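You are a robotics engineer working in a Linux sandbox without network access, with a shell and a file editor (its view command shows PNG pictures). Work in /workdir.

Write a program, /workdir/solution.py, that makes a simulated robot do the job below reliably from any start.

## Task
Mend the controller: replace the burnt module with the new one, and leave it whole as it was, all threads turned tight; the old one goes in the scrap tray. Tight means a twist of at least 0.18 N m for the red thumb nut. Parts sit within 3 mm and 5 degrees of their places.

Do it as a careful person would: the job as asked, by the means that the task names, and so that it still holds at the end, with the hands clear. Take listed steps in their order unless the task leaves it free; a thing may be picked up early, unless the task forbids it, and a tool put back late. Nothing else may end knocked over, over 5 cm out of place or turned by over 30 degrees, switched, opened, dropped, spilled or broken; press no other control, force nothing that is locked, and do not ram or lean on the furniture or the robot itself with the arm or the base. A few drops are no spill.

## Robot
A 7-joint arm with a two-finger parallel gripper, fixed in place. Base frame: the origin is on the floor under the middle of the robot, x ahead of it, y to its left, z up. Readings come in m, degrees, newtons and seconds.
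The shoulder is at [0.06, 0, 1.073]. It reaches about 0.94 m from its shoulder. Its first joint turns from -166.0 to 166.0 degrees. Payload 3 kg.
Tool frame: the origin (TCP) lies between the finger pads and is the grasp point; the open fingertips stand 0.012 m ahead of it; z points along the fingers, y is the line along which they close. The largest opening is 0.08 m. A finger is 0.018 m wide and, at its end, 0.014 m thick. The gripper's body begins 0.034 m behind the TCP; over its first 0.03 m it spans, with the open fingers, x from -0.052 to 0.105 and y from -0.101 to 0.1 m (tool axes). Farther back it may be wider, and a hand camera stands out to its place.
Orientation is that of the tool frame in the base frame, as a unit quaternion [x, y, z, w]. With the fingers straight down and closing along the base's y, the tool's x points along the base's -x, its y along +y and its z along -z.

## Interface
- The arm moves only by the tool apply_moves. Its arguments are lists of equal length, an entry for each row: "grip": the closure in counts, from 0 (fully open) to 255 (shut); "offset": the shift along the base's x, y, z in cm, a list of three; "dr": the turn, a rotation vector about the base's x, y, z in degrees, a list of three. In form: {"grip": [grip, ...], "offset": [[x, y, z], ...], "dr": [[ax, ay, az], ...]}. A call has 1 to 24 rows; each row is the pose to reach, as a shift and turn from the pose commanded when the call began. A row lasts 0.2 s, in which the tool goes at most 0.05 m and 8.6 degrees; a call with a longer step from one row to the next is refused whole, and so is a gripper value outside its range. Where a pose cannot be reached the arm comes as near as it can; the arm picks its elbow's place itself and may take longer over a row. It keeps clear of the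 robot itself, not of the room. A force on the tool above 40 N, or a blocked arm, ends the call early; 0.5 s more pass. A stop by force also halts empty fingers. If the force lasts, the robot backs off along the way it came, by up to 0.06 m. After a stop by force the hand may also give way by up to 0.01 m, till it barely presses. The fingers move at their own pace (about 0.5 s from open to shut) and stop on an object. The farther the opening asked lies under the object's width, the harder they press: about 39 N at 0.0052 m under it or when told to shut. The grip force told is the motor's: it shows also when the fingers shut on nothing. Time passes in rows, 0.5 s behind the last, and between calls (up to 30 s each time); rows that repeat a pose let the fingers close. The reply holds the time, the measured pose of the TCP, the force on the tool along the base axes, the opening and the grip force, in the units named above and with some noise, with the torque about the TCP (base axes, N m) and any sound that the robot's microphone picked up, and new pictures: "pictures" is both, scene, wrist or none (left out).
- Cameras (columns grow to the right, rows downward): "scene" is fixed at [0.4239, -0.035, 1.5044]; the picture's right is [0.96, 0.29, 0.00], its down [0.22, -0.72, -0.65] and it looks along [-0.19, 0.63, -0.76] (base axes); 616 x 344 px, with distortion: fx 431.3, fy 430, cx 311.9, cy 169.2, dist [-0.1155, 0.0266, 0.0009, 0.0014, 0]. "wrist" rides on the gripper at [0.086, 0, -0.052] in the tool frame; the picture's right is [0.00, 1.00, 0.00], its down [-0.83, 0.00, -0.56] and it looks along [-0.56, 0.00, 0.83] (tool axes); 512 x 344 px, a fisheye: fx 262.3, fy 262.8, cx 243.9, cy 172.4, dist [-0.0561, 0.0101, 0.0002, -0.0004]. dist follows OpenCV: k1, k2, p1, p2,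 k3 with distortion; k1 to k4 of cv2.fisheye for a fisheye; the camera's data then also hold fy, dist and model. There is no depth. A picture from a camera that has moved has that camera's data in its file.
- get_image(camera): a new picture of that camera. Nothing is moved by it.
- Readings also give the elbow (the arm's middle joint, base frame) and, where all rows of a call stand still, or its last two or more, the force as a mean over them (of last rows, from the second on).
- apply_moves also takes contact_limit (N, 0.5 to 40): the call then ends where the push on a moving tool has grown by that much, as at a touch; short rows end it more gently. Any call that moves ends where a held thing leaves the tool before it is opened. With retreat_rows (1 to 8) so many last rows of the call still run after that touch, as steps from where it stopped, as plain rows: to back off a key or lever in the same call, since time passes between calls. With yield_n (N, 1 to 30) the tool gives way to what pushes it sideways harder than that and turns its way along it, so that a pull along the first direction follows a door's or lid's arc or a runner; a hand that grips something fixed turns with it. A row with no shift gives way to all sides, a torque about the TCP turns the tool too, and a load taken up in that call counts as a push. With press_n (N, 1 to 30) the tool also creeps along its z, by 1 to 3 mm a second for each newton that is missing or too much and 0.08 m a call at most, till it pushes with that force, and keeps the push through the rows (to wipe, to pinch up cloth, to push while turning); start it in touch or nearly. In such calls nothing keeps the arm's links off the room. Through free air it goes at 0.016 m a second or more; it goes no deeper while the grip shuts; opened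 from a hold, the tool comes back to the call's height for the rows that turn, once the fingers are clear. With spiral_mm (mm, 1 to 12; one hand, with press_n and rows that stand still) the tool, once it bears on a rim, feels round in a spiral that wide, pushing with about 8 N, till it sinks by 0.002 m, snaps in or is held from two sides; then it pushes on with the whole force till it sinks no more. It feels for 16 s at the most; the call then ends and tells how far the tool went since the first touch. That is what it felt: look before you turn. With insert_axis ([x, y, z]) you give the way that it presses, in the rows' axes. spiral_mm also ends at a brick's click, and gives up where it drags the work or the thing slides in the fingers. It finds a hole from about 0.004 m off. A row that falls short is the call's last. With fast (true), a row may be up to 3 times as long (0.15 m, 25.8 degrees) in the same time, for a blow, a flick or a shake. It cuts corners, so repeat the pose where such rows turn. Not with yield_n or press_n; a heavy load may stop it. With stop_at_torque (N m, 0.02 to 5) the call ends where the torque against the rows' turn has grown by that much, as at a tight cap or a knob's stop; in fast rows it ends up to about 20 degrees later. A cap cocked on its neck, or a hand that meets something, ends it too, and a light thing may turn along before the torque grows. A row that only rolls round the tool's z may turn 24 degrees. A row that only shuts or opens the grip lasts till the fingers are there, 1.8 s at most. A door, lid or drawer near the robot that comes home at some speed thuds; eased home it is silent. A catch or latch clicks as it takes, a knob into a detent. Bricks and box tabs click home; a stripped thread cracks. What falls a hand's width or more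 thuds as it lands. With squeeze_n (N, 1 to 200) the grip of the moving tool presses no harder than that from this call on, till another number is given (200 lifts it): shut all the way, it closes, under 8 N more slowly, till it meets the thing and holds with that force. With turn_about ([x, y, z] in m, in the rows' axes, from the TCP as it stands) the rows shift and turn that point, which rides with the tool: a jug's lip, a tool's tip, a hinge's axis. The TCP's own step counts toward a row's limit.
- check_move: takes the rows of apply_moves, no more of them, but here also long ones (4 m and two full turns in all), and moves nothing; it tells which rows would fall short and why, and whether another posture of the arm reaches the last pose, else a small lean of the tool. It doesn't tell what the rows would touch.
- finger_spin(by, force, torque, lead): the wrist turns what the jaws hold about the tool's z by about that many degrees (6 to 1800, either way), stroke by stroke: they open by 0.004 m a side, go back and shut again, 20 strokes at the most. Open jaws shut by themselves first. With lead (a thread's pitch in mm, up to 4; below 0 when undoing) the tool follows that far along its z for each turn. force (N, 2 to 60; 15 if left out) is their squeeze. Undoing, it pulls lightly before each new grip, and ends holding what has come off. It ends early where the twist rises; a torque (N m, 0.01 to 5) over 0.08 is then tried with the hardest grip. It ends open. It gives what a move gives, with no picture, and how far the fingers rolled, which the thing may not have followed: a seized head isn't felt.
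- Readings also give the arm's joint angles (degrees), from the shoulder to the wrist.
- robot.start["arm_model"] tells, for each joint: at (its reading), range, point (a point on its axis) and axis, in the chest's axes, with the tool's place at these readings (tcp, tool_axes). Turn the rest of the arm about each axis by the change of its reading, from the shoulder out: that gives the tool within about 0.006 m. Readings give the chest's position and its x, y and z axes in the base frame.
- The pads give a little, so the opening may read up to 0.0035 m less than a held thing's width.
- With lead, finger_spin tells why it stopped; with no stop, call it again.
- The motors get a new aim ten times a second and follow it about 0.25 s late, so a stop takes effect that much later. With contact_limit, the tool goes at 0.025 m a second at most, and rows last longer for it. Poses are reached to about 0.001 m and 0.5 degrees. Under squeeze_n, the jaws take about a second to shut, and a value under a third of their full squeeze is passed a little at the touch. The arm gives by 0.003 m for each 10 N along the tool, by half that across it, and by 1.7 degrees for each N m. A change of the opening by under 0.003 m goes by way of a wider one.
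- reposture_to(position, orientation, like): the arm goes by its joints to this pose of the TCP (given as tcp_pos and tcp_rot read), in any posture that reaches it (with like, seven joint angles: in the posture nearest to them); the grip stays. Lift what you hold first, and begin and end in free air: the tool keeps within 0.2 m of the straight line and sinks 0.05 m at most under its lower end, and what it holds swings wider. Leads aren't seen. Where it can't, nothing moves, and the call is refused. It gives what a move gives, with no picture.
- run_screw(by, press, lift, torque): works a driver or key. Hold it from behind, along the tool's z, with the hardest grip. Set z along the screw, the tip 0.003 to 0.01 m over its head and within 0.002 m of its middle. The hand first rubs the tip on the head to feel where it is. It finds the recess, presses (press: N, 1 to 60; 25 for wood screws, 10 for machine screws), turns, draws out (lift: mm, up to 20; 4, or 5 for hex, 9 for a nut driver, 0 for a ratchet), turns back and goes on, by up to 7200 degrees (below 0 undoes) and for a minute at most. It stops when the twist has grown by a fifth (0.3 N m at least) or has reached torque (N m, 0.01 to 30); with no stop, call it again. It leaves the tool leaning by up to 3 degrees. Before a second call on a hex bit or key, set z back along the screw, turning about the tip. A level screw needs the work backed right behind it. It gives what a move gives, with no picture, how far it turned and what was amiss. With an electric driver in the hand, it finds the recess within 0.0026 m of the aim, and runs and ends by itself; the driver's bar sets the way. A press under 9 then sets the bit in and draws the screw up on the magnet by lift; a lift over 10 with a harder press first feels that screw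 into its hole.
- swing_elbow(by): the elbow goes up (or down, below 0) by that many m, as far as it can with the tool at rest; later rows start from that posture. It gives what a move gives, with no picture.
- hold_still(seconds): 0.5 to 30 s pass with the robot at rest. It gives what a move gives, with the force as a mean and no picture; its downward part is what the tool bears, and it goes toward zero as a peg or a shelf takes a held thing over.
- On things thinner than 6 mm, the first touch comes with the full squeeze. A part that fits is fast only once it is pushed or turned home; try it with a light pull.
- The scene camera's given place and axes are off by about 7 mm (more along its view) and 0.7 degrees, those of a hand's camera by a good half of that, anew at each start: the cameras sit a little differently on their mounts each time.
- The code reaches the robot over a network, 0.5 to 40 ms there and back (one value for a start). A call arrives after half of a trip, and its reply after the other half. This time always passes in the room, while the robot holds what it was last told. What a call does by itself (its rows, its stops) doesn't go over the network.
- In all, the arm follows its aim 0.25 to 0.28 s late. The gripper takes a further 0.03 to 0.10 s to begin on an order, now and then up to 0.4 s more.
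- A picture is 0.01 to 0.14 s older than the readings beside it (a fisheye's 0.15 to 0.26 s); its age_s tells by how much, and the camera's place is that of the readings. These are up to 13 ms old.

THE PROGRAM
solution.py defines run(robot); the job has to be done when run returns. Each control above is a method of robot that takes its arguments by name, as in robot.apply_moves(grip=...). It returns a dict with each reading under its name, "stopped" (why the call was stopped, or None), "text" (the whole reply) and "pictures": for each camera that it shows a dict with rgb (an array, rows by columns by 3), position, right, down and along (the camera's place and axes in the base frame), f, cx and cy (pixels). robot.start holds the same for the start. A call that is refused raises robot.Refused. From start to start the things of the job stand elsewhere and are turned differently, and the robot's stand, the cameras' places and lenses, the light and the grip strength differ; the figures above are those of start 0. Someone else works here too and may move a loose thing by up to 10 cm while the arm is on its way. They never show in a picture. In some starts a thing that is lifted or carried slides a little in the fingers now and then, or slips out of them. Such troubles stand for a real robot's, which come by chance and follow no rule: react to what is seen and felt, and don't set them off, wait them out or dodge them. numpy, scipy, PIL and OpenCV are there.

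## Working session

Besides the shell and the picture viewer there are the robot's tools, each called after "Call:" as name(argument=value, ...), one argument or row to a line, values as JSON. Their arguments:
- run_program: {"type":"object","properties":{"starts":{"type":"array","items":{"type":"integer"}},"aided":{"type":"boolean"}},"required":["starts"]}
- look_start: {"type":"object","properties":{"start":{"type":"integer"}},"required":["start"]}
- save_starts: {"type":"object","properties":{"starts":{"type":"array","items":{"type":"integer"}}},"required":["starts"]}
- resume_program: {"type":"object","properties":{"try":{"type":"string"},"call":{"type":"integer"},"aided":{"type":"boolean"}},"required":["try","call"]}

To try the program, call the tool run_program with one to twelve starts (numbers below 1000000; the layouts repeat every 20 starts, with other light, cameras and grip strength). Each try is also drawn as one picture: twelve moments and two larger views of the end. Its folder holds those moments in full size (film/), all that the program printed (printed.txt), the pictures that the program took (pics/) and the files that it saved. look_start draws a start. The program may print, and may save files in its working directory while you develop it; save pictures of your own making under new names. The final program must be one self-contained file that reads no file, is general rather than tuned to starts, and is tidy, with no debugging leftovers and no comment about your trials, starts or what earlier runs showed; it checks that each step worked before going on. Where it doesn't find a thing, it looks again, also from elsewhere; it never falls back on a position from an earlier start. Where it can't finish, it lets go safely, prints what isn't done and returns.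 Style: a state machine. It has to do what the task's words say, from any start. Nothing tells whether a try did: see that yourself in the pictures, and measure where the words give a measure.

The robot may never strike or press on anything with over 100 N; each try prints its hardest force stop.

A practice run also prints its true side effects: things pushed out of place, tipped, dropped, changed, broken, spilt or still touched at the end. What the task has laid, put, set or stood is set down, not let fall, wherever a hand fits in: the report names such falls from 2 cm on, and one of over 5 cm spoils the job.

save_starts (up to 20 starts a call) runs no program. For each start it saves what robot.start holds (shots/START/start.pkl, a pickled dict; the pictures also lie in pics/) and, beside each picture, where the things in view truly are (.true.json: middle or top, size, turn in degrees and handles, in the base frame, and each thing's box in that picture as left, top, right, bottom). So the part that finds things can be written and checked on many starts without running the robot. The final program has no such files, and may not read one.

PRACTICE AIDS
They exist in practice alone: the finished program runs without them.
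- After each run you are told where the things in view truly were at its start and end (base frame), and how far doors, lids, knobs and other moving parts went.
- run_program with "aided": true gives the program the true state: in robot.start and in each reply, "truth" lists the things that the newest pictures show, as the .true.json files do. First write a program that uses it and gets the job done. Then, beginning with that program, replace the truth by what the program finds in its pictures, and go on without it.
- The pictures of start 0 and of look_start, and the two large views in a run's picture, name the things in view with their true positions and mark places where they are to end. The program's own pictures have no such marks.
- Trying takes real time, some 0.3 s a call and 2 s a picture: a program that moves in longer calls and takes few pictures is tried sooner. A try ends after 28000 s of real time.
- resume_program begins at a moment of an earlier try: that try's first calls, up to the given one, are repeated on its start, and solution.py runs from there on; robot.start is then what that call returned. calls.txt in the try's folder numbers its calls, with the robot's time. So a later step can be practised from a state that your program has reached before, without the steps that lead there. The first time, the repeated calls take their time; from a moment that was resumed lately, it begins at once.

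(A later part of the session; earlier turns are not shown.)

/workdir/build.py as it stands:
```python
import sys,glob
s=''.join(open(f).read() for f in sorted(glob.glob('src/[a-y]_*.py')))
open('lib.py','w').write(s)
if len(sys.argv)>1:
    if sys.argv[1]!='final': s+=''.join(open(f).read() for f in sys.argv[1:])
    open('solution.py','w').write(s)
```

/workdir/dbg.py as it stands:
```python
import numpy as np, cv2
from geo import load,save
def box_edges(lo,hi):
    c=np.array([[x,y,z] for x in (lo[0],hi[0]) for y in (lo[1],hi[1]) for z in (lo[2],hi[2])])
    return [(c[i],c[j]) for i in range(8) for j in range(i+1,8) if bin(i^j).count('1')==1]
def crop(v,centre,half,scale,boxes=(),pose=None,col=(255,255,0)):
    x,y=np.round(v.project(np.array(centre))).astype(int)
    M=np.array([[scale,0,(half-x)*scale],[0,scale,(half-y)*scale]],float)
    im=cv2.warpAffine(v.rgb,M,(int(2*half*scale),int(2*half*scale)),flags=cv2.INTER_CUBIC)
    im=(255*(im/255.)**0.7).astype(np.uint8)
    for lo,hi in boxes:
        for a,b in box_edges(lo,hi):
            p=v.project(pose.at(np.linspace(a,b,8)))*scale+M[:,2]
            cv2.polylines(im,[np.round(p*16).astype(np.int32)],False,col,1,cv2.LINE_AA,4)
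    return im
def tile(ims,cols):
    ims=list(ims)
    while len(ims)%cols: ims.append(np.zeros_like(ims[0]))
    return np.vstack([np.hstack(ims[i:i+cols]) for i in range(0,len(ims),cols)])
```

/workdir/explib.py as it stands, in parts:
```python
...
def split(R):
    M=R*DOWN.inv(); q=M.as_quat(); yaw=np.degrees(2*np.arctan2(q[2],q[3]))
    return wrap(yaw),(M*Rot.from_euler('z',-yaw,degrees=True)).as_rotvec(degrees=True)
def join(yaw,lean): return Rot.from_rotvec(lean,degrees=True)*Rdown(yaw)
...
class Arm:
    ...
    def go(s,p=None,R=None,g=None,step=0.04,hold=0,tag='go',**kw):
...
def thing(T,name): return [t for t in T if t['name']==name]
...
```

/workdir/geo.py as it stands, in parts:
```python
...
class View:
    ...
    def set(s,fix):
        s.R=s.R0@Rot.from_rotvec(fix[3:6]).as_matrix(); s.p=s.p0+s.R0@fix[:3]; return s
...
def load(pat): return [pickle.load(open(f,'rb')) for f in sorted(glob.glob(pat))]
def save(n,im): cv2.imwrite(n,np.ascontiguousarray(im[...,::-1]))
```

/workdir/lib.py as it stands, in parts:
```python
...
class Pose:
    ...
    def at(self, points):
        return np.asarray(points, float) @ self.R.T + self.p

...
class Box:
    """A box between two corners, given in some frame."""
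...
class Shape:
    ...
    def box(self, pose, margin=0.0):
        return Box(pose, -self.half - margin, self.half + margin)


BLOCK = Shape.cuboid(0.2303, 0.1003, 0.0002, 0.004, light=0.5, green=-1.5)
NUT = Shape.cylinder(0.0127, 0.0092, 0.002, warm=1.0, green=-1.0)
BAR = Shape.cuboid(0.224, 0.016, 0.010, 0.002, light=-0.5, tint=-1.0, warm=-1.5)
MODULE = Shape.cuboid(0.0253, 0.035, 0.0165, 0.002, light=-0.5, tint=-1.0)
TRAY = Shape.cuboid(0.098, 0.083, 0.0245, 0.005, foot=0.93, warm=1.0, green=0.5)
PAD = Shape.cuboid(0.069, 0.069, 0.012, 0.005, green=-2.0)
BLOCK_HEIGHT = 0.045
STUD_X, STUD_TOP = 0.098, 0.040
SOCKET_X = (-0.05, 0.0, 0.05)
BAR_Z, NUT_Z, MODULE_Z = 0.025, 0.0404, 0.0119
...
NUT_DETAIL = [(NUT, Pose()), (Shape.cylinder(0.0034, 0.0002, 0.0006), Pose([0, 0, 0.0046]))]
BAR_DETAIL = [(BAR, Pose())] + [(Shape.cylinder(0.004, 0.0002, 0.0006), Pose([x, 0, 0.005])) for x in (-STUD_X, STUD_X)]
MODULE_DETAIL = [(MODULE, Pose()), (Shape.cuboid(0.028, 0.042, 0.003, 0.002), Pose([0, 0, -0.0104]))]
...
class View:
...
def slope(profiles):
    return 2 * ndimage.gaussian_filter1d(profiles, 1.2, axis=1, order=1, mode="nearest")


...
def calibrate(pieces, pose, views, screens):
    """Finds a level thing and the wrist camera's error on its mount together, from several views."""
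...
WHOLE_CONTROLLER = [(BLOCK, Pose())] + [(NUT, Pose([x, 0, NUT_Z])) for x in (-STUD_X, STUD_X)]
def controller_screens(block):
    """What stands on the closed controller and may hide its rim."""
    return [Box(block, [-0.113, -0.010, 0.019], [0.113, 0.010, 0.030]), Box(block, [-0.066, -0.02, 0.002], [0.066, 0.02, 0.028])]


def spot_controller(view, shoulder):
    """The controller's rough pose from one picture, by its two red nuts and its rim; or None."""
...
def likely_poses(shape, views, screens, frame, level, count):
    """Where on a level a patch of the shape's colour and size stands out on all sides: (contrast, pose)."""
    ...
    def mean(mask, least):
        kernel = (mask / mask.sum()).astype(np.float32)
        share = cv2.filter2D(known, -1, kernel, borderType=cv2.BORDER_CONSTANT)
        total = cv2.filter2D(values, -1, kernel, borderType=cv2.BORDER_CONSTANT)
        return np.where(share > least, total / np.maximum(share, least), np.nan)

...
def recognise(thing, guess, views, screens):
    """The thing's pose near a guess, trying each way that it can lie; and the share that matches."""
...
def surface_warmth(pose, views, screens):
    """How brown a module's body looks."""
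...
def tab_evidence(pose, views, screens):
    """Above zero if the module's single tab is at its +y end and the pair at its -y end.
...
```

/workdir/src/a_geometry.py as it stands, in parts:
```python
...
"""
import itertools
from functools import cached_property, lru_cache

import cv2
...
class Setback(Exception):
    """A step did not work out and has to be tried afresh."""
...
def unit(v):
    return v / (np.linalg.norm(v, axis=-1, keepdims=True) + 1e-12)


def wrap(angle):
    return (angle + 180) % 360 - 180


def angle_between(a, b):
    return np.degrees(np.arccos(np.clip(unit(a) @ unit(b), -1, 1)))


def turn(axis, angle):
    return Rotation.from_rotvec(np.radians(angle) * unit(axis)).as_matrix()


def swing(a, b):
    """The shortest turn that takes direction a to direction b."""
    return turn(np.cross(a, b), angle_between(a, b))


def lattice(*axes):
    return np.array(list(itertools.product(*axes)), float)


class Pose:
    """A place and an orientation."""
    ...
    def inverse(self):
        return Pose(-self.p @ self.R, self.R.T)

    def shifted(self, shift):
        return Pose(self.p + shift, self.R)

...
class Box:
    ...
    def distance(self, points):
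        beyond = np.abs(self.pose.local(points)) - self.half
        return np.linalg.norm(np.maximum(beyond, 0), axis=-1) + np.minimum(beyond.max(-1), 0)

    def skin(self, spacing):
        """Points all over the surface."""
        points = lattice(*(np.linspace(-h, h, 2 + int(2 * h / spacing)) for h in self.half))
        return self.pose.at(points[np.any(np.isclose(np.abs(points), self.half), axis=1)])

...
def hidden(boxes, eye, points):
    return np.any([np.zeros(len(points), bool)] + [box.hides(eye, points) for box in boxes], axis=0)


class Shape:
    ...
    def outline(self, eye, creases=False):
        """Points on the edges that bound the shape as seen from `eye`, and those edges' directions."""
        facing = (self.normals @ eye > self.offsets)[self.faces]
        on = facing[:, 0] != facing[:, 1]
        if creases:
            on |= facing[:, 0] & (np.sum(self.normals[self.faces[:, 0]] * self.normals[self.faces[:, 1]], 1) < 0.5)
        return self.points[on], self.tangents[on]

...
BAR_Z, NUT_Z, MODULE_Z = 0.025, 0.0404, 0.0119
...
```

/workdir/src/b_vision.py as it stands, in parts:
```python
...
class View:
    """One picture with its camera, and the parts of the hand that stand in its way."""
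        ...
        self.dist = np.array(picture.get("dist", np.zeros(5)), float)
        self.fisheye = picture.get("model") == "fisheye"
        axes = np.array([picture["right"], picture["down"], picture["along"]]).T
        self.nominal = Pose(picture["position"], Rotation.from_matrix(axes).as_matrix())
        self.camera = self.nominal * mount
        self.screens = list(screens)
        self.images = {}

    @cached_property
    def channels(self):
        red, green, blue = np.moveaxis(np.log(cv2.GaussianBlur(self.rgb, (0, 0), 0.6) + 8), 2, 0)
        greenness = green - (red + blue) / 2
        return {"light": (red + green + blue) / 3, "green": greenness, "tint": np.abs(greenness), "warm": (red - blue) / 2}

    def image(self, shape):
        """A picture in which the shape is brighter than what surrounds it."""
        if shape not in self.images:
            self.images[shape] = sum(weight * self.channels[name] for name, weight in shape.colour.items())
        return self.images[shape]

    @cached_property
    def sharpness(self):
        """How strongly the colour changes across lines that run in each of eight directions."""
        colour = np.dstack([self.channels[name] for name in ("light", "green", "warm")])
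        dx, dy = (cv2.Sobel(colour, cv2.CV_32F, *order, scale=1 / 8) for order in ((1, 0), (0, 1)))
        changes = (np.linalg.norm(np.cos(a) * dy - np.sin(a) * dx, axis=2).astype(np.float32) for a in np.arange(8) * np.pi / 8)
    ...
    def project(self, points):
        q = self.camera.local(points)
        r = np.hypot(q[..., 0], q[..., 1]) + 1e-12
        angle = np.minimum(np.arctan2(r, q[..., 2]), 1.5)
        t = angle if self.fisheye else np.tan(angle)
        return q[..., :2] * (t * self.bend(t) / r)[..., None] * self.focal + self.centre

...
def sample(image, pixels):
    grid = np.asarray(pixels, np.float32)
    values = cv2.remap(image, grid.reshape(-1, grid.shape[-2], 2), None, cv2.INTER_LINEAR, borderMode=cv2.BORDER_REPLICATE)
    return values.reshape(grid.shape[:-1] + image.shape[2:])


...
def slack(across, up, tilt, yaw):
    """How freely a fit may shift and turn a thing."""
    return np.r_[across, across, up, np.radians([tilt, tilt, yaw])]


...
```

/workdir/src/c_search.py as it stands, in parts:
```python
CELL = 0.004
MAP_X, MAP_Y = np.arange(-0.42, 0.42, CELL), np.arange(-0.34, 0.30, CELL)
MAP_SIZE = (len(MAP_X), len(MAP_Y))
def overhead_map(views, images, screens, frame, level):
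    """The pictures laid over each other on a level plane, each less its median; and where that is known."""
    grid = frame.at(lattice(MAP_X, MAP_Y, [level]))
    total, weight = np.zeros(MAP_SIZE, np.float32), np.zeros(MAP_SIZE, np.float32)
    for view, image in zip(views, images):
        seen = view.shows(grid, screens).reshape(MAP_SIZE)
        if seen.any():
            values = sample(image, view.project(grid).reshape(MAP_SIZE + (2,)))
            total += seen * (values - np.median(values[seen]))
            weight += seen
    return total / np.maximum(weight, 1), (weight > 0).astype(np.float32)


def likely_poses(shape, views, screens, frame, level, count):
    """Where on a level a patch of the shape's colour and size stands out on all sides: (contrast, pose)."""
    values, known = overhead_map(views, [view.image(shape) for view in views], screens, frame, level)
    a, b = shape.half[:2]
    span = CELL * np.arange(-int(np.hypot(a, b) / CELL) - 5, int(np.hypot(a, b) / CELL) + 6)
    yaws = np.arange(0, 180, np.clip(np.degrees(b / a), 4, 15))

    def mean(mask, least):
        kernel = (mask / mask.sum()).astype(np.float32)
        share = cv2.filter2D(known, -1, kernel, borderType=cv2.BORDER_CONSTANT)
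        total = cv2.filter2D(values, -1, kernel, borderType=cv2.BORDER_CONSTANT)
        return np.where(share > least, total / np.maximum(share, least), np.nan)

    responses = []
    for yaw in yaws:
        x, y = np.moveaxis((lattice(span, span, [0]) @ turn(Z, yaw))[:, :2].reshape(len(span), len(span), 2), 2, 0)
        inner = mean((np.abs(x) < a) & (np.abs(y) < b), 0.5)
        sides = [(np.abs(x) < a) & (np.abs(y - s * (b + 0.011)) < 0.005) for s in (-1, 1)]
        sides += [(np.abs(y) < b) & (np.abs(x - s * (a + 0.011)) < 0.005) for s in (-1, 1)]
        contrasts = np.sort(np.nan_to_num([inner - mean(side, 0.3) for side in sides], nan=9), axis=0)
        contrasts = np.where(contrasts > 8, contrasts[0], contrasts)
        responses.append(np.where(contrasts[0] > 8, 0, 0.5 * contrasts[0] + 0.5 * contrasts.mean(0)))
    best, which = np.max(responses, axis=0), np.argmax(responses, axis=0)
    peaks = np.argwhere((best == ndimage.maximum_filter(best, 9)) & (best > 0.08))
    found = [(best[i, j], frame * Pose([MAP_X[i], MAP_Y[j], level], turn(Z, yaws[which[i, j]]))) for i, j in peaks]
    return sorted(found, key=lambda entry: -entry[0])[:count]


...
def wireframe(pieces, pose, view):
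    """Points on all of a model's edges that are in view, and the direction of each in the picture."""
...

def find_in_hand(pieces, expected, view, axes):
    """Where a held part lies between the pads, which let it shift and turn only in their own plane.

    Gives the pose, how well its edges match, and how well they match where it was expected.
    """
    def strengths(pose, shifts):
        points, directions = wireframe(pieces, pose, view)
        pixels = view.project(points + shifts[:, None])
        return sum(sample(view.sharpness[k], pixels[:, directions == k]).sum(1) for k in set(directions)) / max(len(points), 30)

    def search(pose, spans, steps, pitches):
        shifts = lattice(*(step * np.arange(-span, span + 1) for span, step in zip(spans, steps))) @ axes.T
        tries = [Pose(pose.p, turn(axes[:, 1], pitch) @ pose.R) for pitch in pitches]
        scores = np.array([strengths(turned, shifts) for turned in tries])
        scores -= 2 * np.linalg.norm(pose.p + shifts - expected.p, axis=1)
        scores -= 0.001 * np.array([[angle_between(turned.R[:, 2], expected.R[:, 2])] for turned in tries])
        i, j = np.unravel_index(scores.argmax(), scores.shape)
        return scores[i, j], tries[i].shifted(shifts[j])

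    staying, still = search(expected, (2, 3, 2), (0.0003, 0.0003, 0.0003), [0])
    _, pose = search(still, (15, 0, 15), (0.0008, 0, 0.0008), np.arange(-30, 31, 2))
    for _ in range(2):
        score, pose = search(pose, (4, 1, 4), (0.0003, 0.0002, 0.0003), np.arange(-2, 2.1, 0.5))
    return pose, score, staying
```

View /workdir/v/m.png

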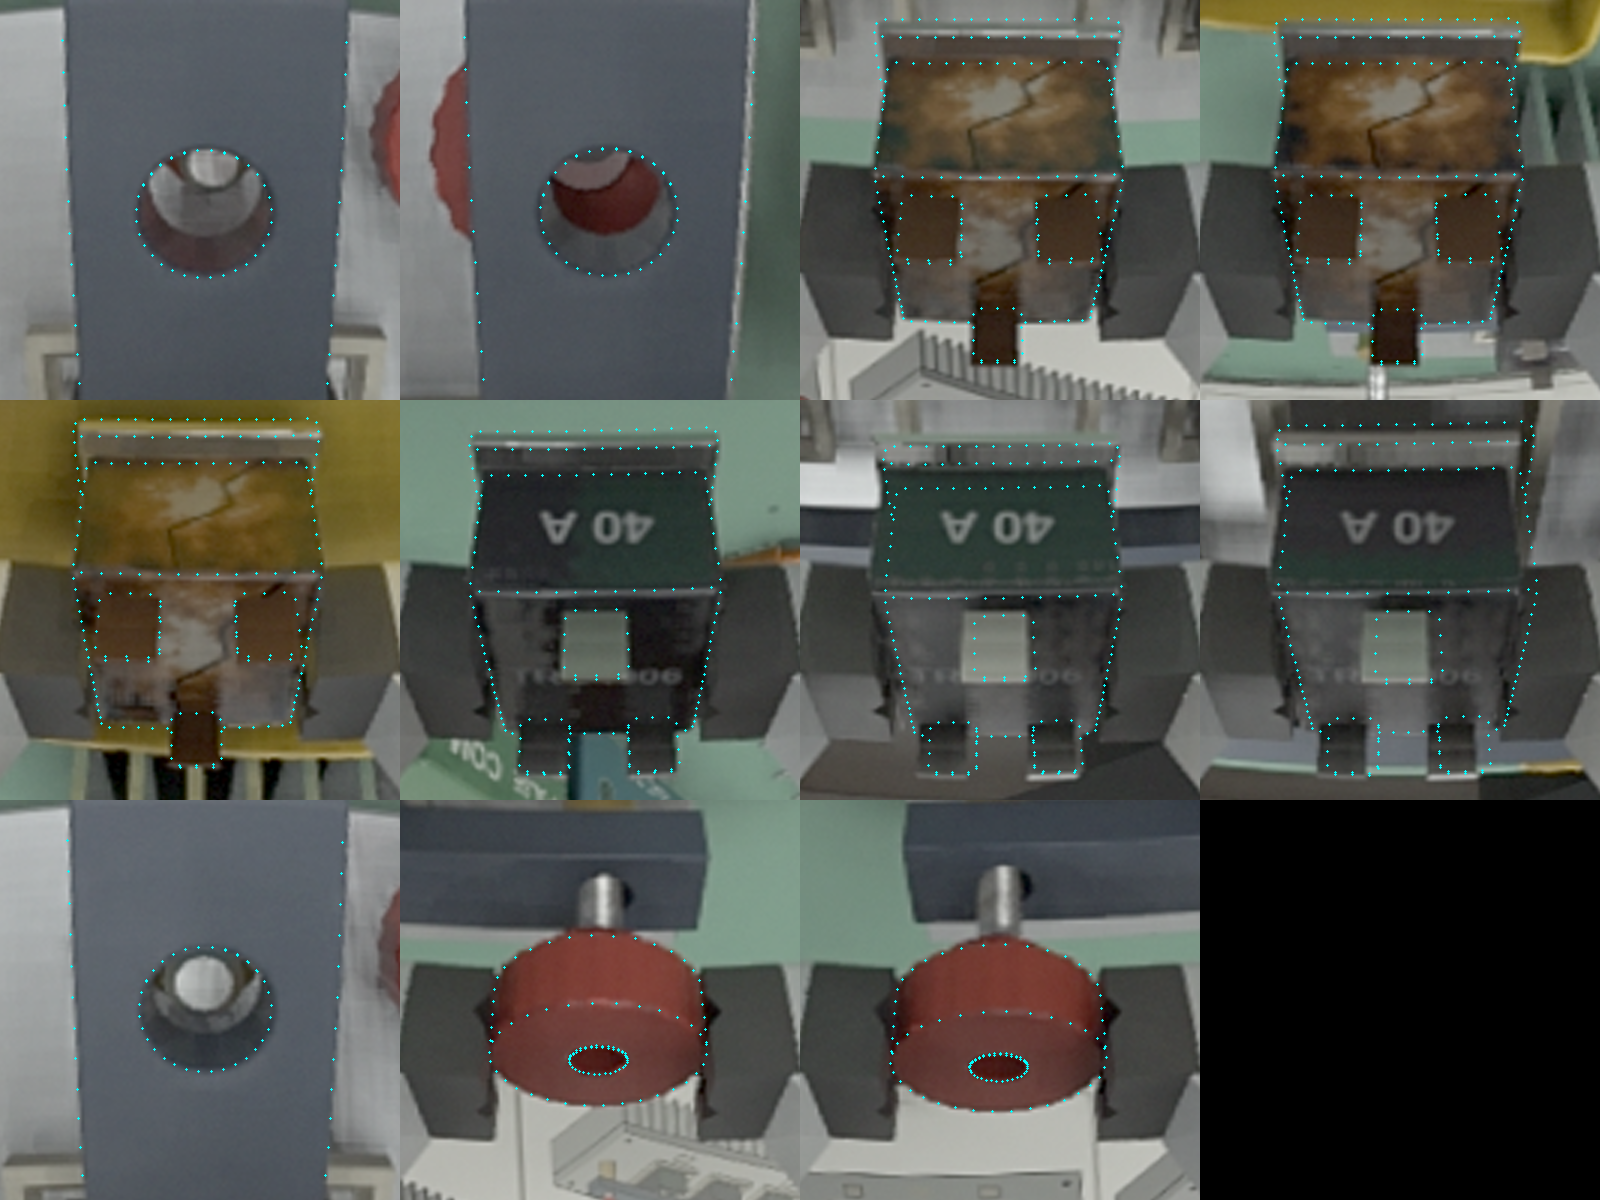

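```bash
cd /workdir && python - <<'E'
s=open('src/c_search.py').read()
s=s.replace('''    """The pictures laid over each other on a level plane, each less its median; and where that is known."""''','''    """The pictures laid over each other on a level plane, and where any of them shows that plane."""''')
s=s.replace('''        if seen.any():
            values = sample(image, view.project(grid).reshape(MAP_SIZE + (2,)))
            total += seen * (values - np.median(values[seen]))
            weight += seen
''','''        total += seen * sample(image, view.project(grid).reshape(MAP_SIZE + (2,)))
        weight += seen
''')
s=s.replace('''    values, known = overhead_map(views, [view.image(shape) for view in views], screens, frame, level)
''','''    images = [view.image(shape) - np.median(view.image(shape)[view.mat]) for view in views]
    values, known = overhead_map(views, images, screens, frame, level)
''')
i=s.index('def find_in_hand')
s=s[:i]+'''def find_in_hand(pieces, expected, view, axes):
    """Where a held part lies between the pads, which let it shift and turn only in their own plane;
    and how well its edges match there."""
    def strengths(pose, shifts):
        points, directions = wireframe(pieces, pose, view)
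        pixels = view.project(points + shifts[:, None])
        total = sum((sample(view.sharpness[k], pixels[:, directions == k]).sum(1) for k in set(directions)), np.zeros(len(shifts)))
        return total / max(len(points), 30)

    def search(pose, spans, step, pitches):
        shifts = step * lattice(*(np.arange(-span, span + 1) for span in spans)) @ axes.T
        tries = [Pose(pose.p, turn(axes[:, 1], pitch) @ pose.R) for pitch in pitches]
        scores = np.array([strengths(turned, shifts) for turned in tries])
        scores -= 3 * np.linalg.norm(pose.p + shifts - expected.p, axis=1)
        scores -= 0.002 * np.array([[angle_between(turned.R[:, 2], expected.R[:, 2])] for turned in tries])
        i, j = np.unravel_index(scores.argmax(), scores.shape)
        return tries[i].shifted(shifts[j]), scores[i, j]

    def polish(pose):
        for _ in range(2):
            pose, score = search(pose, (4, 1, 4), 0.00025, np.arange(-1.5, 1.6, 0.5))
        return pose, score

    near = polish(search(expected, (5, 3, 5), 0.0005, [0])[0])
    far = polish(search(near[0], (17, 0, 17), 0.0007, np.arange(-30, 31, 2))[0])
    return far if far[1] > near[1] + 0.02 else near
'''
open('src/c_search.py','w').write(s)
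s=open('src/b_vision.py').read()
s=s.replace('''    @cached_property
    def sharpness(self):''','''    @cached_property
    def mat(self):
        """Where the picture shows the bare green mat."""
        green, warm, light = (cv2.blur(self.channels[name], (3, 3)) for name in ("green", "warm", "light"))
        greenish = (green >= min(0.1, np.percentile(green, 90))) & (green - warm >= np.percentile(green - warm, 40))
        alike = (np.abs(green - np.median(green[greenish])) < 0.075) & (np.abs(warm - np.median(warm[greenish])) < 0.1)
        return alike & (light > np.median(light[greenish]) - 0.6)

    @cached_property
    def sharpness(self):''')
open('src/b_vision.py','w').write(s)
E
cat > src/d_arm.py <<'E'


# --------------------------------------------------------------------------------------------- arm

DOWN = np.diag([-1.0, 1.0, -1.0])
FULL_OPENING = 0.08
WRIST_BACK, WRIST_OFFSET, ARM_LENGTH = 0.207, 0.088, 0.716
ROLL_MIDDLE, ROLL_RANGE = 45, 150


def pointing(point, yaw, axis=-Z):
    """A pose of the tool with the fingers along `axis`, rolled to `yaw`."""
    return Pose(point, swing(-Z, axis) @ turn(Z, yaw) @ DOWN)


def heading(tool):
    flat = swing(tool.R[:, 2], -Z) @ tool.R
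    return np.degrees(np.arctan2(-flat[1, 0], -flat[0, 0]))


def finger_boxes(tool, opening, margin=0.0):
    segments = ((0.009, 0.0, 0.015, -0.012, 0.012), (0.010, 0.004, 0.027, -0.024, -0.010), (0.012, 0.010, 0.040, -0.036, -0.021))
    return [Box(tool, [-x - margin, side * (opening / 2 + inner), back], [x + margin, side * (opening / 2 + outer + margin), front + margin])
            for x, inner, outer, back, front in segments for side in (-1, 1)]


def palm_box(tool):
    return Box(tool, [-0.028, -0.102, -0.11], [0.028, 0.102, -0.034])


@lru_cache(maxsize=None)
def hand_skin(opening):
    """Points all over the hand in the tool's frame, and the room that each should have."""
    fingers = np.vstack([box.skin(0.007) for box in finger_boxes(Pose(), opening)])
    camera, back, wrist = (Box(Pose(), low, high) for low, high in (
        ([0.04, -0.024, -0.11], [0.112, 0.024, -0.040]), ([-0.054, -0.04, -0.11], [0, 0.04, -0.036]), ([-0.05, -0.05, -0.26], [0.05, 0.05, -0.11])))
    body = np.vstack([box.skin(0.012) for box in (palm_box(Pose()), camera, back)])
    body = np.vstack([body[body[:, 2] > -0.06], wrist.skin(0.05), camera.skin(0.04), palm_box(Pose()).skin(0.04)])
    return np.vstack([fingers, body]), np.r_[np.zeros(len(fingers)), np.full(len(body), 0.004)]


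class Arm:
    """The robot's controls, in terms of poses. Moves start from the measured pose."""

    def __init__(self, robot):
        self.robot, self.reading = robot, robot.start
        self.shoulder = np.add(robot.start["chest position"], robot.start["arm_model"]["point"][1])
        self.opening = FULL_OPENING
        self.lens = self.tool.inverse() * View(robot.start["pictures"]["wrist"]).nominal

    @property
    def tool(self):
        return Pose(self.reading["tcp_pos"], Rotation.from_quat(self.reading["tcp_rot"]).as_matrix())

    @property
    def gap(self):
        return self.reading["finger_gap"]

    @property
    def gripping(self):
        return self.reading["grasp_force"] > 3 and self.gap > 0.005

    def azimuth(self, point):
        return np.degrees(np.arctan2(point[1] - self.shoulder[1], point[0] - self.shoulder[0]))

    def overreach(self, tool):
        """By how much the pose lies beyond the arm's reach."""
        axis = tool.R[:, 2]
        way = tool.p - WRIST_BACK * axis - self.shoulder
        along = way @ axis
        return np.hypot(along, np.linalg.norm(way - along * axis) - WRIST_OFFSET) - ARM_LENGTH

    def roll(self, tool):
        """How far the pose turns the last joint from the middle of its range."""
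        return wrap(heading(tool) - self.azimuth(tool.p) - ROLL_MIDDLE)

    def can_take(self, tool):
        return self.overreach(tool) <= 0 and abs(self.roll(tool)) <= ROLL_RANGE

    def within_reach(self, tool):
        return tool.shifted(unit((self.shoulder - tool.p) * [1, 1, 0]) * 1.1 * max(0, self.overreach(tool) + 0.008))

    def aimed_at(self, point, yaw, distance, tilt):
        """The tool's pose at which the wrist camera looks at a point, so far off the vertical."""
        R = pointing(point, yaw).R @ turn(Y, angle_between(self.lens.R[:, 2], Z) - tilt)
        return self.within_reach(Pose(point - R @ self.lens.at(distance * Z), R))

    def path(self, start, goal, step):
        """Poses from start to goal, rolling the way round that the last joint allows."""
        joint = self.azimuth(self.tool.p) - self.reading["joint angles"][6]
        first = joint + wrap(heading(start) - joint)
        last = first + wrap(heading(goal) - first)
        if abs(last - first) > 20:
            last = self.azimuth(goal.p) + ROLL_MIDDLE + self.roll(goal)
        a, b = start.R[:, 2], goal.R[:, 2]
        count = int(max(np.linalg.norm(goal.p - start.p) / step, (abs(last - first) + angle_between(a, b)) / 8)) + 1
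        return [pointing(start.p + k * (goal.p - start.p), first + k * (last - first), a + k * (b - a))
                for k in np.arange(1, count + 1) / count]

    def follow(self, poses, rest=1, **options):
        """Goes through the poses. Gives the reason if the arm stopped on the way."""
        origin, rows = self.tool, list(poses) + [poses[-1]] * rest
        grip = round(255 * (1 - self.opening / FULL_OPENING))
        for first in range(0, len(rows), 20):
            batch = rows[first:first + 20]
            self.reading = self.robot.apply_moves(
                grip=[grip] * len(batch), offset=[(100 * (row.p - origin.p)).tolist() for row in batch],
                dr=[Rotation.from_matrix(row.R @ origin.R.T).as_rotvec(degrees=True).tolist() for row in batch], **options)
            if self.reading["stopped"] or "out of reach" in self.reading["text"]:
                return self.reading["stopped"] or "out of reach"
            origin = batch[-1]
        return None

    def move(self, goal, step=0.03, **options):
        return self.follow(self.path(self.tool, goal, step), **options)

    def shift(self, way, step=0.03, **options):
        return self.move(self.tool.shifted(way), step, **options)

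    def settle(self, goal, within=0.0005):
        for _ in range(4):
            tool = self.tool
            if np.linalg.norm(tool.p - goal.p) < within and Rotation.from_matrix(tool.R @ goal.R.T).magnitude() < 8 * within:
                break
            self.move(goal, 0.01)

    def set_jaws(self, opening):
        self.opening = opening
        self.follow([self.tool])

    def press_down(self, force, **options):
        self.follow([self.tool], rest=3, press_n=force, insert_axis=[0, 0, -1], **options)

    def spin(self, **options):
        self.reading = self.robot.finger_spin(**options)
        self.opening = 0.0 if self.gripping else self.gap
        return self.reading["stopped"] or ""

    def picture(self, camera):
        return self.robot.get_image(camera=camera)["pictures"][camera]
E
cat > src/e_bench.py <<'E'


# ------------------------------------------------------------------------------------------- bench

class Thing:
    """Something on the bench, and where it is believed to be."""

    portable, freedom = False, slack(0.01, 0.0003, 0.1, 10)
    lies = [(np.eye(3), range(0, 180, 10))]
    least_share, view_count, view_height = 0.5, 2, 0.15

    def __init__(self, name):
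        self.name, self.pose = name, None

    def boxes(self):
        return [Box(self.pose, *self.bounds)]


class Block(Thing):
    shape, bounds = BLOCK, ([-0.115, -0.05, -BLOCK_HEIGHT], [0.115, 0.05, 0])
    lies = [(np.eye(3), range(-6, 7, 3))]
    view_height = 0.13


class Pad(Thing):
    shape, bounds = PAD, (-PAD.half, PAD.half)


class Tray(Thing):
    shape, bounds = TRAY, (-TRAY.half, TRAY.half)
    floor = -0.0085

    def boxes(self):
        x, y, z = TRAY.half + 0.001
        walls = [Box(self.pose, [s * (x - 0.006), -y, -z], [s * x, y, z]) for s in (-1, 1)]
        return walls + [Box(self.pose, [-x, s * (y - 0.006), -z], [x, s * y, z]) for s in (-1, 1)]

    def holds(self, part):
        return np.all(np.abs(self.pose.local(part.pose.p)) < TRAY.half - [0.012, 0.012, -0.002])


class Part(Thing):
    """A thing that the robot handles."""

    portable, freedom = True, slack(0.005, 0.004, 8, 10)
    least_share, view_height = 0.62, 0.09
    touch_force = 3.5

    @property
    def tilt(self):
        return angle_between(self.pose.R[:, 2], Z)

    def corners(self, pose):
        return pose.at(lattice(*zip(*self.bounds)))


class Nut(Part):
    shape, detail, bounds = NUT, NUT_DETAIL, ([-0.012, -0.012, -0.0104], [0.012, 0.012, 0.0046])
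    lies = [(np.eye(3), [0])] + [(turn(X, tilt), range(0, 360, 30)) for tilt in (35, 70)] + [(turn(X, 90), range(0, 180, 30))]
    symmetries = [turn(Z, yaw) for yaw in range(0, 360, 15)]
    tip_levels = (-0.007, -0.0045)
    threaded = tight = False

    def grips(self):
        """Ways to close the fingers on it: the point, the line of closing, the width."""
        axis = self.pose.R[:, 2]
        ways = [turn(Z, yaw) @ X for yaw in range(0, 360, 15)] if abs(axis[2]) > 0.95 else [Z, -Z]
        return [(self.pose.p, unit(np.cross(axis, way)), 0.0255) for way in ways]


class Bar(Part):
    shape, detail, bounds = BAR, BAR_DETAIL, (-BAR.half, BAR.half)
    freedom = slack(0.005, 0.004, 2, 3)
    lies = [(turn(Y, pitch), range(-12, 13, 2)) for pitch in (-12, -8, -4, 0, 4, 8, 12)]
    symmetries = [np.eye(3), turn(Z, 180)]
    least_share, view_height = 0.55, 0.11
    tip_levels, touch_force = (-0.0035,), 7

    def grips(self):
        return [(self.pose.at([side * 0.025, 0, 0]), -side * self.pose.R[:, 1], 0.016) for side in (-1, 1)]


class Module(Part):
    shape, detail, bounds = MODULE, MODULE_DETAIL, ([-0.013, -0.021, -MODULE_Z], [0.013, 0.021, 0.016])
    lies = [(lie, range(0, 180, 15)) for lie in (np.eye(3), turn(Y, 90), turn(X, 90))]
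    symmetries = [np.eye(3)]
    view_count, tip_levels = 3, (-0.0055, 0.0)

    def grips(self):
        return [(self.pose.at([0, 0, 0.002]), side * self.pose.R[:, k], 2 * MODULE.half[k])
                for k in (0, 1) for side in (-1, 1) if abs(self.pose.R[2, k]) < 0.5]


class Bench:
    """All that is known of the things on the bench."""

    def __init__(self):
        self.block, self.tray, self.pad = Block("controller"), Tray("scrap tray"), Pad("foam pad")
        self.nuts, self.bar = [Nut("thumb nut"), Nut("thumb nut")], Bar("clamp bar")
        self.burnt, self.new = Module("burnt module"), Module("new module")
        self.parts = self.nuts + [self.bar, self.burnt, self.new]
        self.socket_x = None
        self.bare = self.clutter = np.zeros(MAP_SIZE)

    @property
    def frame(self):
        return self.block.pose

    @property
    def level(self):
        return self.frame.p[2] - BLOCK_HEIGHT

    def boxes(self, *but):
        """Boxes round everything on the bench but the given things."""
        things = [self.block, self.tray, self.pad] + self.parts
        boxes = [box for thing in things if thing.pose is not None and thing not in but for box in thing.boxes()]
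        boxes += [Box(self.frame, [x - 0.0045, -0.0045, 0], [x + 0.0045, 0.0045, STUD_TOP]) for x in (-STUD_X, STUD_X)]
        boxes += [Box(self.frame * Pose([x, 0, MODULE_Z]), *Module.bounds) for x in SOCKET_X if x != self.socket_x]
        return boxes + [Box(self.frame, [-0.0685, -0.0255, 0], [0.0685, 0.0255, 0.005])]

    def on_block(self, part):
        x, y, z = self.frame.local(part.pose.p)
        return abs(x) < 0.12 and abs(y) < 0.055 and z > 0

    def shift_block(self, pose):
        """The controller was seen at a new pose; what lies on it has gone along."""
        for part in self.parts:
            if part.pose is not None and self.on_block(part):
                part.pose = pose * self.frame.inverse() * part.pose
        self.block.pose = pose

    def chart(self, views):
        """Maps the bare mat, and takes what hides it behind the controller for a steep heap."""
        mats = [view.mat.astype(np.float32) for view in views]
        share, known = overhead_map(views, mats, self.boxes(), self.frame, -BLOCK_HEIGHT)
        self.bare = CELL * ndimage.distance_transform_edt(ndimage.binary_closing(share > 0.3))
        x, y = np.meshgrid(MAP_X, MAP_Y, indexing="ij")
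        heap = (share < 0.15) & (y > 0.065) & ((known > 0) | (y > 0.15))
        heap = ndimage.binary_opening(np.pad(heap, 30, mode="edge"), iterations=3)
        self.clutter = np.minimum(1.7 * CELL * ndimage.distance_transform_edt(heap)[30:-30, 30:-30], 0.3)

    def lookup(self, chart, points):
        local = self.frame.local(points)
        return ndimage.map_coordinates(chart, [(local[:, 0] - MAP_X[0]) / CELL, (local[:, 1] - MAP_Y[0]) / CELL], order=1, mode="nearest")

    def room(self, points, *but):
        """How far each point is from the bench and from all things but the given ones."""
        height = points[:, 2] - self.level
        heap = self.lookup(self.clutter, points)
        room = np.where(heap > 0.002, 0.5 * (height - heap), height)
        low = height < 0.12
        if low.any():
            room[low] = np.min([room[low]] + [box.distance(points[low]) for box in self.boxes(*but)], axis=0)
        return room

    def hand_room(self, tool, opening, *but):
        points, margins = hand_skin(round(opening, 3))
        return np.min(self.room(tool.at(points), *but) - margins)
E
python build.py; cat > t9.py <<'E'
from tlib import *
C=pickle.load(open('cal.pkl','rb')); ims=[]
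for s in C:
    Ps=load(f'runs/005_start{s}/x0[0-4]*.pkl'); Vs=[View(P,Pose(*C[s][2:]),finger_boxes(tool(P),P['gap'],.002)+[palm_box(tool(P))]) for P in Ps]
    b=Bench(); b.block.pose=Pose(*C[s][:2]); t=time.time(); b.chart(Vs); t1=time.time(); r=b.hand_room(tool(Ps[1]),.04); t2=time.time();r=b.hand_room(tool(Ps[1]),.04)
    print(s,'%.2f %.4f'%(t1-t,time.time()-t2),r,[round(b.hand_room(tool(P),.08),3) for P in Ps],len(hand_skin(.04)[0]))
    rgb=np.dstack([overhead_map(Vs,[v.rgb[...,k].copy() for v in Vs],b.boxes(),b.frame,-.045)[0] for k in range(3)])
    m=np.dstack([np.clip(b.clutter*900+60*(b.clutter>0),0,255),np.clip(b.bare*3000+60*(b.bare>0),0,255),0*b.bare])
    ims+=[np.rot90(i).astype(np.uint8) for i in(rgb,m)]
save('v/m.png',cv2.resize(tile(ims,6),None,fx=1.2,fy=1.2))
E
python t9.py
```

```text
0 0.41 0.0002 0.18804745079190732 [np.float64(0.269), np.float64(0.188), np.float64(0.13), np.float64(0.106), np.float64(0.139)] 990
1 0.38 0.0001 0.18680529295296855 [np.float64(0.269), np.float64(0.187), np.float64(0.126), np.float64(0.1), np.float64(0.138)] 990
2 0.36 0.0001 0.18804116001035764 [np.float64(0.27), np.float64(0.188), np.float64(0.172), np.float64(0.187), np.float64(0.138)] 990
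3 0.38 0.0001 0.1867714234700869 [np.float64(0.269), np.float64(0.187), np.float64(0.171), np.float64(0.186), np.float64(0.137)] 990
4 0.38 0.0001 0.18536633612343845 [np.float64(0.267), np.float64(0.185), np.float64(0.169), np.float64(0.187), np.float64(0.134)] 990
6 0.35 0.0001 0.18676764575265148 [np.float64(0.27), np.float64(0.187), np.float64(0.172), np.float64(0.187), np.float64(0.137)] 990
7 0.34 0.0001 0.18605864595156163 [np.float64(0.271), np.float64(0.186), np.float64(0.144), np.float64(0.111), np.float64(0.138)] 990
8 0.38 0.0001 0.18822331993959762 [np.float64(0.27), np.float64(0.188), np.float64(0.173), np.float64(0.189), np.float64(0.136)] 990
9 0.43 0.0001 0.10826239973537255 [np.float64(0.27), np.float64(0.108), np.float64(0.124), np.float64(0.099), np.float64(0.137)] 990
12 0.41 0.0001 0.10842523369556288 [np.float64(0.269), np.float64(0.108), np.float64(0.122), np.float64(0.095), np.float64(0.138)] 990
16 0.39 0.0001 0.18493626323578127 [np.float64(0.267), np.float64(0.185), np.float64(0.169), np.float64(0.186), np.float64(0.135)] 990
17 0.40 0.0001 0.1871794440264255 [np.float64(0.27), np.float64(0.187), np.float64(0.171), np.float64(0.187), np.float64(0.137)] 990
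```

View /workdir/v/m.png

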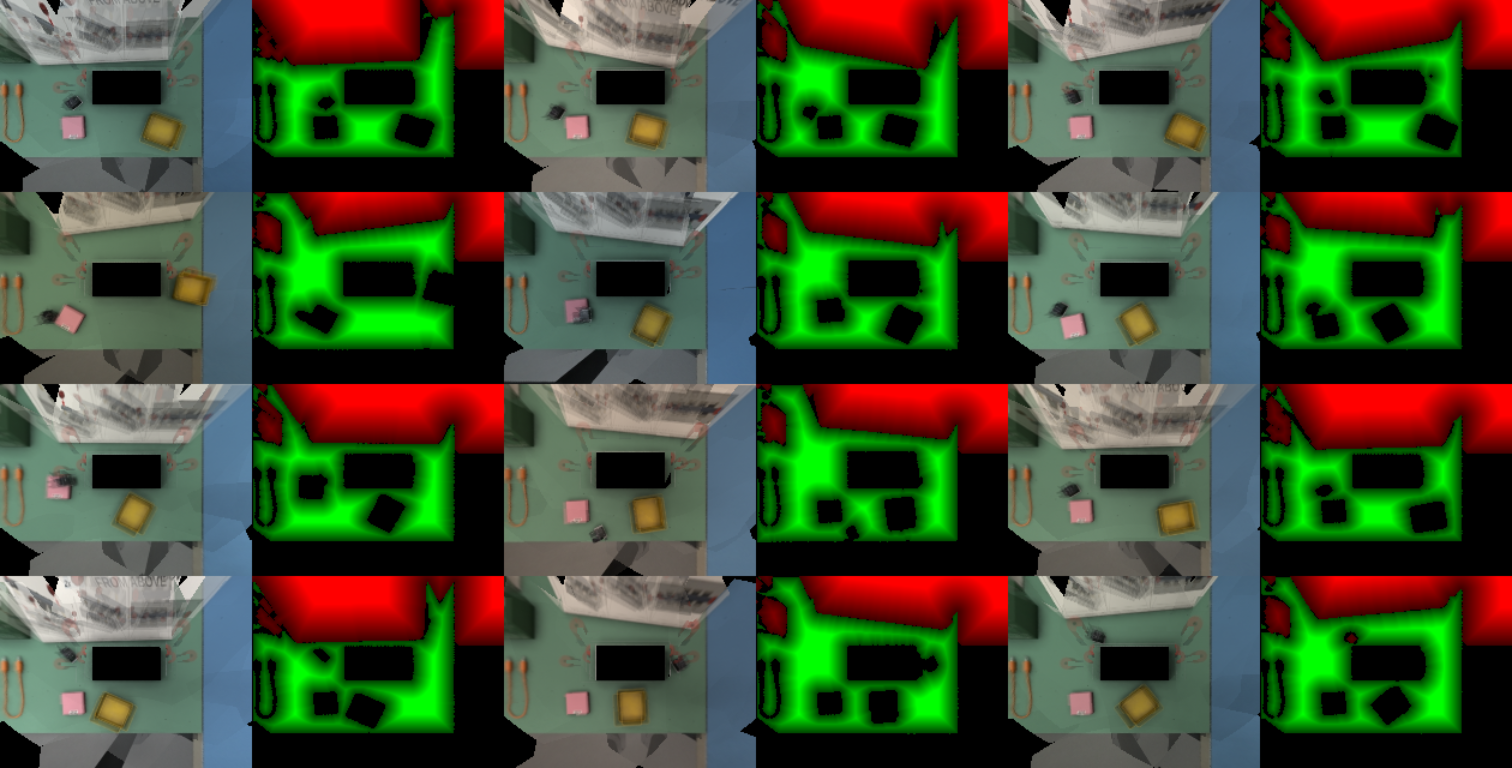

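```bash
cd /workdir && python - <<'E'
s=open('src/e_bench.py').read()
i=s.index('    def chart('); j=s.index('    def lookup(')
s=s[:i]+'''    def chart(self, views):
        """Maps the bare mat; what hides it behind the controller, such as the leaflet, counts as a steep slope."""
        mats = [view.mat.astype(np.float32) for view in views]
        share, _ = overhead_map(views, mats, self.boxes(), self.frame, -BLOCK_HEIGHT)
        self.bare = CELL * ndimage.distance_transform_edt(ndimage.binary_closing(share > 0.3))
        flats = [view.mat | (view.channels["warm"] < np.median(view.channels["warm"][view.mat]) - 0.15) for view in views]
        share, known = overhead_map(views, [flat.astype(np.float32) for flat in flats], self.boxes(), self.frame, -BLOCK_HEIGHT)
        heap = (share < 0.15) & (MAP_Y > 0.055) & ((known > 0) | (MAP_Y > 0.15))
        heap = ndimage.binary_opening(np.pad(heap, 20, mode="edge"), np.ones((13, 13)))[20:-20, 20:-20]
        self.clutter = ndimage.maximum_filter(1.7 * CELL * np.cumsum(heap, axis=1), (7, 3))

'''+s[j:]
open('src/e_bench.py','w').write(s)
s=open('src/a_geometry.py').read()
s=s.replace("import itertools\n","import itertools\nfrom enum import Enum\n")
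open('src/a_geometry.py','w').write(s)
E
cat > src/f_plan.py <<'E'


# ---------------------------------------------------------------------------------------- planning

LEANS = (0, 3, -3, 7, -7, 14, -14, 22, -22, 30, -30, 38, -38)


class Site:
    """Where a part is to go: its seat in the frame of a base, and how deep it sinks in to get there."""

    def __init__(self, base, seat, depth=0.0, turns=None):
        self.base, self.seat, self.depth, self.turns = base, seat, depth, turns

    def options(self, part, hold):
        """Poses of the part in the base's frame, each with a cost."""
        return [(0.0, self.seat * Pose(R=R)) for R in self.turns or part.symmetries]


class Rest(Site):
    """A bare spot of the mat, where a part is set down as nearly upright as may be for a better grip."""

    def options(self, part, hold):
        up = hold.R[:, 2]
        upright = np.degrees(np.arctan2(up[0], -up[2]))
        options = []
        for lean, yaw in itertools.product((upright,) + LEANS, range(0, 360, 30)):
            R = turn(Z, yaw) @ DOWN @ turn(Y, -lean) @ hold.R
            tilt = angle_between(R[:, 2], Z)
            if abs(lean) <= 40 and tilt < angle_between(part.pose.R[:, 2], Z) + 3:
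                askew = min(abs(wrap(Pose(R=R @ same).yaw)) for same in part.symmetries[:2]) if tilt < 5 else 0
                lowest = part.corners(Pose(R=R))[:, 2].min()
                options.append((tilt / 3 + askew / 45, Pose(self.seat.p - lowest * Z, R)))
        return options


class Planner:
    """Chooses poses of the hand that the arm can take and that keep clear of things."""

    def __init__(self, arm, bench):
        self.arm, self.bench = arm, bench

    def strain(self, tool):
        """A cost for leaning, and for turning the camera away from the controller's front."""
        if not self.arm.can_take(tool):
            return np.inf
        return angle_between(tool.R[:, 2], -Z) / 10 + abs(wrap(heading(tool) - self.bench.frame.yaw - 90)) / 180

    def crowding(self, tool, opening, part):
        """A cost for coming close to things at this pose and on the way down to it."""
        room = min(self.bench.hand_room(tool.shifted(up * Z), opening, part) for up in (0, 0.008, 0.02))
        return np.inf if room < -0.001 else 800 * max(0, 0.003 - room)

    @staticmethod
    def cheapest(options, further_cost, limit=np.inf):
        """The option with the least total of its listed cost and a further one that is slow to find."""
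        best = None
        for cost, option in sorted(options, key=lambda entry: entry[0]):
            if cost >= limit:
                break
            cost += further_cost(option, limit - cost)
            if cost < limit:
                best, limit = option, cost
        return (np.inf if best is None else limit), best

    def placing(self, part, hold, opening, site, limit=np.inf):
        """The best pose for the held part at a site, in the frame of the site's base: (cost, pose)."""
        def tool(seat):
            return site.base.pose * seat * hold.inverse()

        options = [(cost + self.strain(tool(seat)), seat) for cost, seat in site.options(part, hold)]
        return self.cheapest(options, lambda seat, _: self.crowding(tool(seat), opening, part), limit)

    def grasp(self, part, site):
        """The best way to take a part so that it can go to a site: the tool's pose and opening; or None."""
        options = []
        for (point, closing, width), lean, (rank, tips) in itertools.product(part.grips(), LEANS, enumerate(part.tip_levels)):
            down = unit(closing * closing[2] - Z)
            axis = turn(closing, lean) @ down
            ahead = 0.006 * np.cos(np.radians(lean)) + 0.009 * abs(np.sin(np.radians(lean)))
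            tool = Pose(point - 0.006 * axis - (tips + ahead) * down, np.column_stack([np.cross(closing, axis), closing, axis]))
            options.append((self.strain(tool) + 1.5 * rank, (tool, width + 0.010)))

        def further_cost(option, limit):
            tool, opening = option
            cost = self.crowding(tool, opening, part)
            return cost if cost >= limit else cost + self.placing(part, tool.inverse() * part.pose, opening, site, limit - cost)[0]

        return self.cheapest(options, further_cost)[1]

    def over_stud(self, point):
        """The most upright pose with the tool at a point that the arm can reach."""
        outward = unit((point - self.arm.shoulder) * [1, 1, 0])
        poses = [pointing(point, self.bench.frame.yaw + 90, np.tan(np.radians(lean)) * outward - Z) for lean in np.arange(0, 10, 0.5)]
        return next((pose for pose in poses if self.arm.overreach(pose) <= 0), poses[-1])

    def rest(self):
        """A site on the mat with room all round, near the robot; or None."""
        spots = lattice(np.arange(-0.26, 0.23, 0.02), np.arange(-0.22, 0.12, 0.02), [-BLOCK_HEIGHT])
        points = self.bench.frame.at(spots)
        bare = self.bench.lookup(self.bench.bare, points)
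        room = np.min([box.distance(points + 0.055 * Z) for box in self.bench.boxes()], axis=0)
        beyond = np.array([self.arm.overreach(pointing(point, 0)) for point in points])
        merit = 2 * np.minimum(bare, 0.05) + np.minimum(room, 0.11) - np.maximum(beyond + 0.06, 0) - 0.3 * np.maximum(spots[:, 1], 0)
        merit[bare < 0.028] = -np.inf
        return Rest(self.bench.block, Pose(spots[merit.argmax()])) if np.isfinite(merit.max()) else None

    def lookouts(self, thing, point, count):
        """Poses from which the camera sees a thing at a point well, from different sides."""
        spots = point + lattice(*([-h, 0, h] for h in np.minimum(thing.shape.half, 0.015)))
        screens = self.bench.boxes(thing)
        options = []
        for yaw in self.bench.frame.yaw + 90 + np.arange(0, 360, 20):
            for height in thing.view_height + np.arange(0, 0.13, 0.02):
                tool = self.arm.within_reach(pointing(point + height * Z, yaw))
                if self.arm.can_take(tool) and self.bench.hand_room(tool, FULL_OPENING) > 0.02:
                    seen = 1 - hidden(screens, tool.at(self.arm.lens.p), spots).mean()
                    options.append((seen - 0.3 * self.strain(tool) - 2 * height, tool))
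                    break
        chosen = []
        while options and len(chosen) < count:
            apart = [min([80] + [abs(wrap(heading(tool) - heading(other))) for other in chosen]) for _, tool in options]
            chosen.append(options.pop(np.argmax([merit + gap / 120 for (merit, _), gap in zip(options, apart)]))[1])
        chosen.sort(key=self.arm.roll)
        here = self.arm.roll(self.arm.tool)
        return chosen[::-1] if chosen and here > (self.arm.roll(chosen[0]) + self.arm.roll(chosen[-1])) / 2 else chosen

    def route(self, goal, load, hold):
        """Poses from here to the goal: straight, or else over the top at the least height that is clear."""
        start = self.arm.tool
        burden = np.zeros((0, 3)) if load is None else Box(hold, *load.bounds).skin(0.008)

        def room(tool):
            return min([self.bench.hand_room(tool, max(self.arm.opening, self.arm.gap), load)] + list(self.bench.room(tool.at(burden), load)))

        routes = []
        for top in [-np.inf] + list(max(start.p[2], goal.p[2]) + np.array([0, 0.015, 0.03, 0.05, 0.08, 0.12, 0.17])):
            a, b = (self.arm.within_reach(end.shifted((top - end.p[2]) * Z)) if top > end.p[2] else end for end in (start, goal))
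            across = self.arm.path(a, b, 0.03)
            clear = min(room(tool) for tool in [a] + self.arm.path(a, b, 0.01))
            rise = [] if a is start else self.arm.path(start, a, 0.02)
            sink = [] if b is goal else self.arm.path(b, goal, 0.02)
            routes.append((clear, rise + rise[-1:] + across + across[-1:] * bool(sink) + sink))
            if clear > 0.012:
                break
        return max(routes, key=lambda entry: entry[0])[1]
E
cat > src/g_skills.py <<'E'


# ------------------------------------------------------------------------------------------ skills

class Worker:
    """Looking, taking and placing, each checked."""

    def __init__(self, robot):
        self.arm, self.bench = Arm(robot), Bench()
        self.planner = Planner(self.arm, self.bench)
        self.mount = Pose()
        self.load = self.hold = self.hold_seen = None

    # Moving

    def check_load(self, stopped=None):
        """Notices that the carried part has left the fingers."""
        if self.load is not None:
            self.load.pose = self.arm.tool * self.hold
            if not self.arm.gripping or "left" in (stopped or ""):
                part, self.load = self.load, None
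                part.seen = False
                raise Setback(f"the {part.name} slipped out of the fingers")

    def travel(self, goal):
        stopped = self.arm.follow(self.planner.route(goal, self.load, self.hold), rest=2)
        self.check_load(stopped)
        if stopped and np.linalg.norm(self.arm.tool.p - goal.p) > 0.02:
            raise Setback(f"the arm stopped on its way: {stopped}")

    def feel(self, way, force, step=0.002):
        """Moves gently until something is touched. Tells whether that happened."""
        stopped = self.arm.shift(way, step, contact_limit=force)
        self.check_load(stopped)
        return stopped is not None

    def rise(self, height):
        self.check_load(self.arm.move(self.arm.within_reach(self.arm.tool.shifted(height * Z)), 0.015))

    # Looking

    def look(self):
        tool = self.arm.tool
        screens = finger_boxes(tool, self.arm.gap + 0.002, 0.002) + [palm_box(tool)]
        return View(self.arm.picture("wrist"), self.mount, screens)

    def look_from(self, poses):
        views = []
        for pose in poses:
            self.travel(pose)
            views.append(self.look())
            views[-1].screens += self.load.boxes() if self.load else []
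        return views

    def survey(self, wide=False):
        """Pictures of the bench round the controller."""
        frame = self.bench.frame
        aims = [(0.17, -0.10, 0), (0, 0, 0), (-0.17, -0.10, 0)]
        if wide:
            aims = [(-0.2, 0.02, -60), (-0.04, 0.03, -70), (0, -0.12, 0), (0.04, 0.03, 70), (0.22, 0.02, 60)]
        return self.look_from([self.arm.aimed_at(frame.at([x, y, 0]), frame.yaw + 90 + yaw, 0.27, 30) for x, y, yaw in aims])

    def still_there(self, thing, views):
        """Follows a small shift of a flat thing. False if it is not where the pictures should show it."""
        screens = self.bench.boxes(thing)
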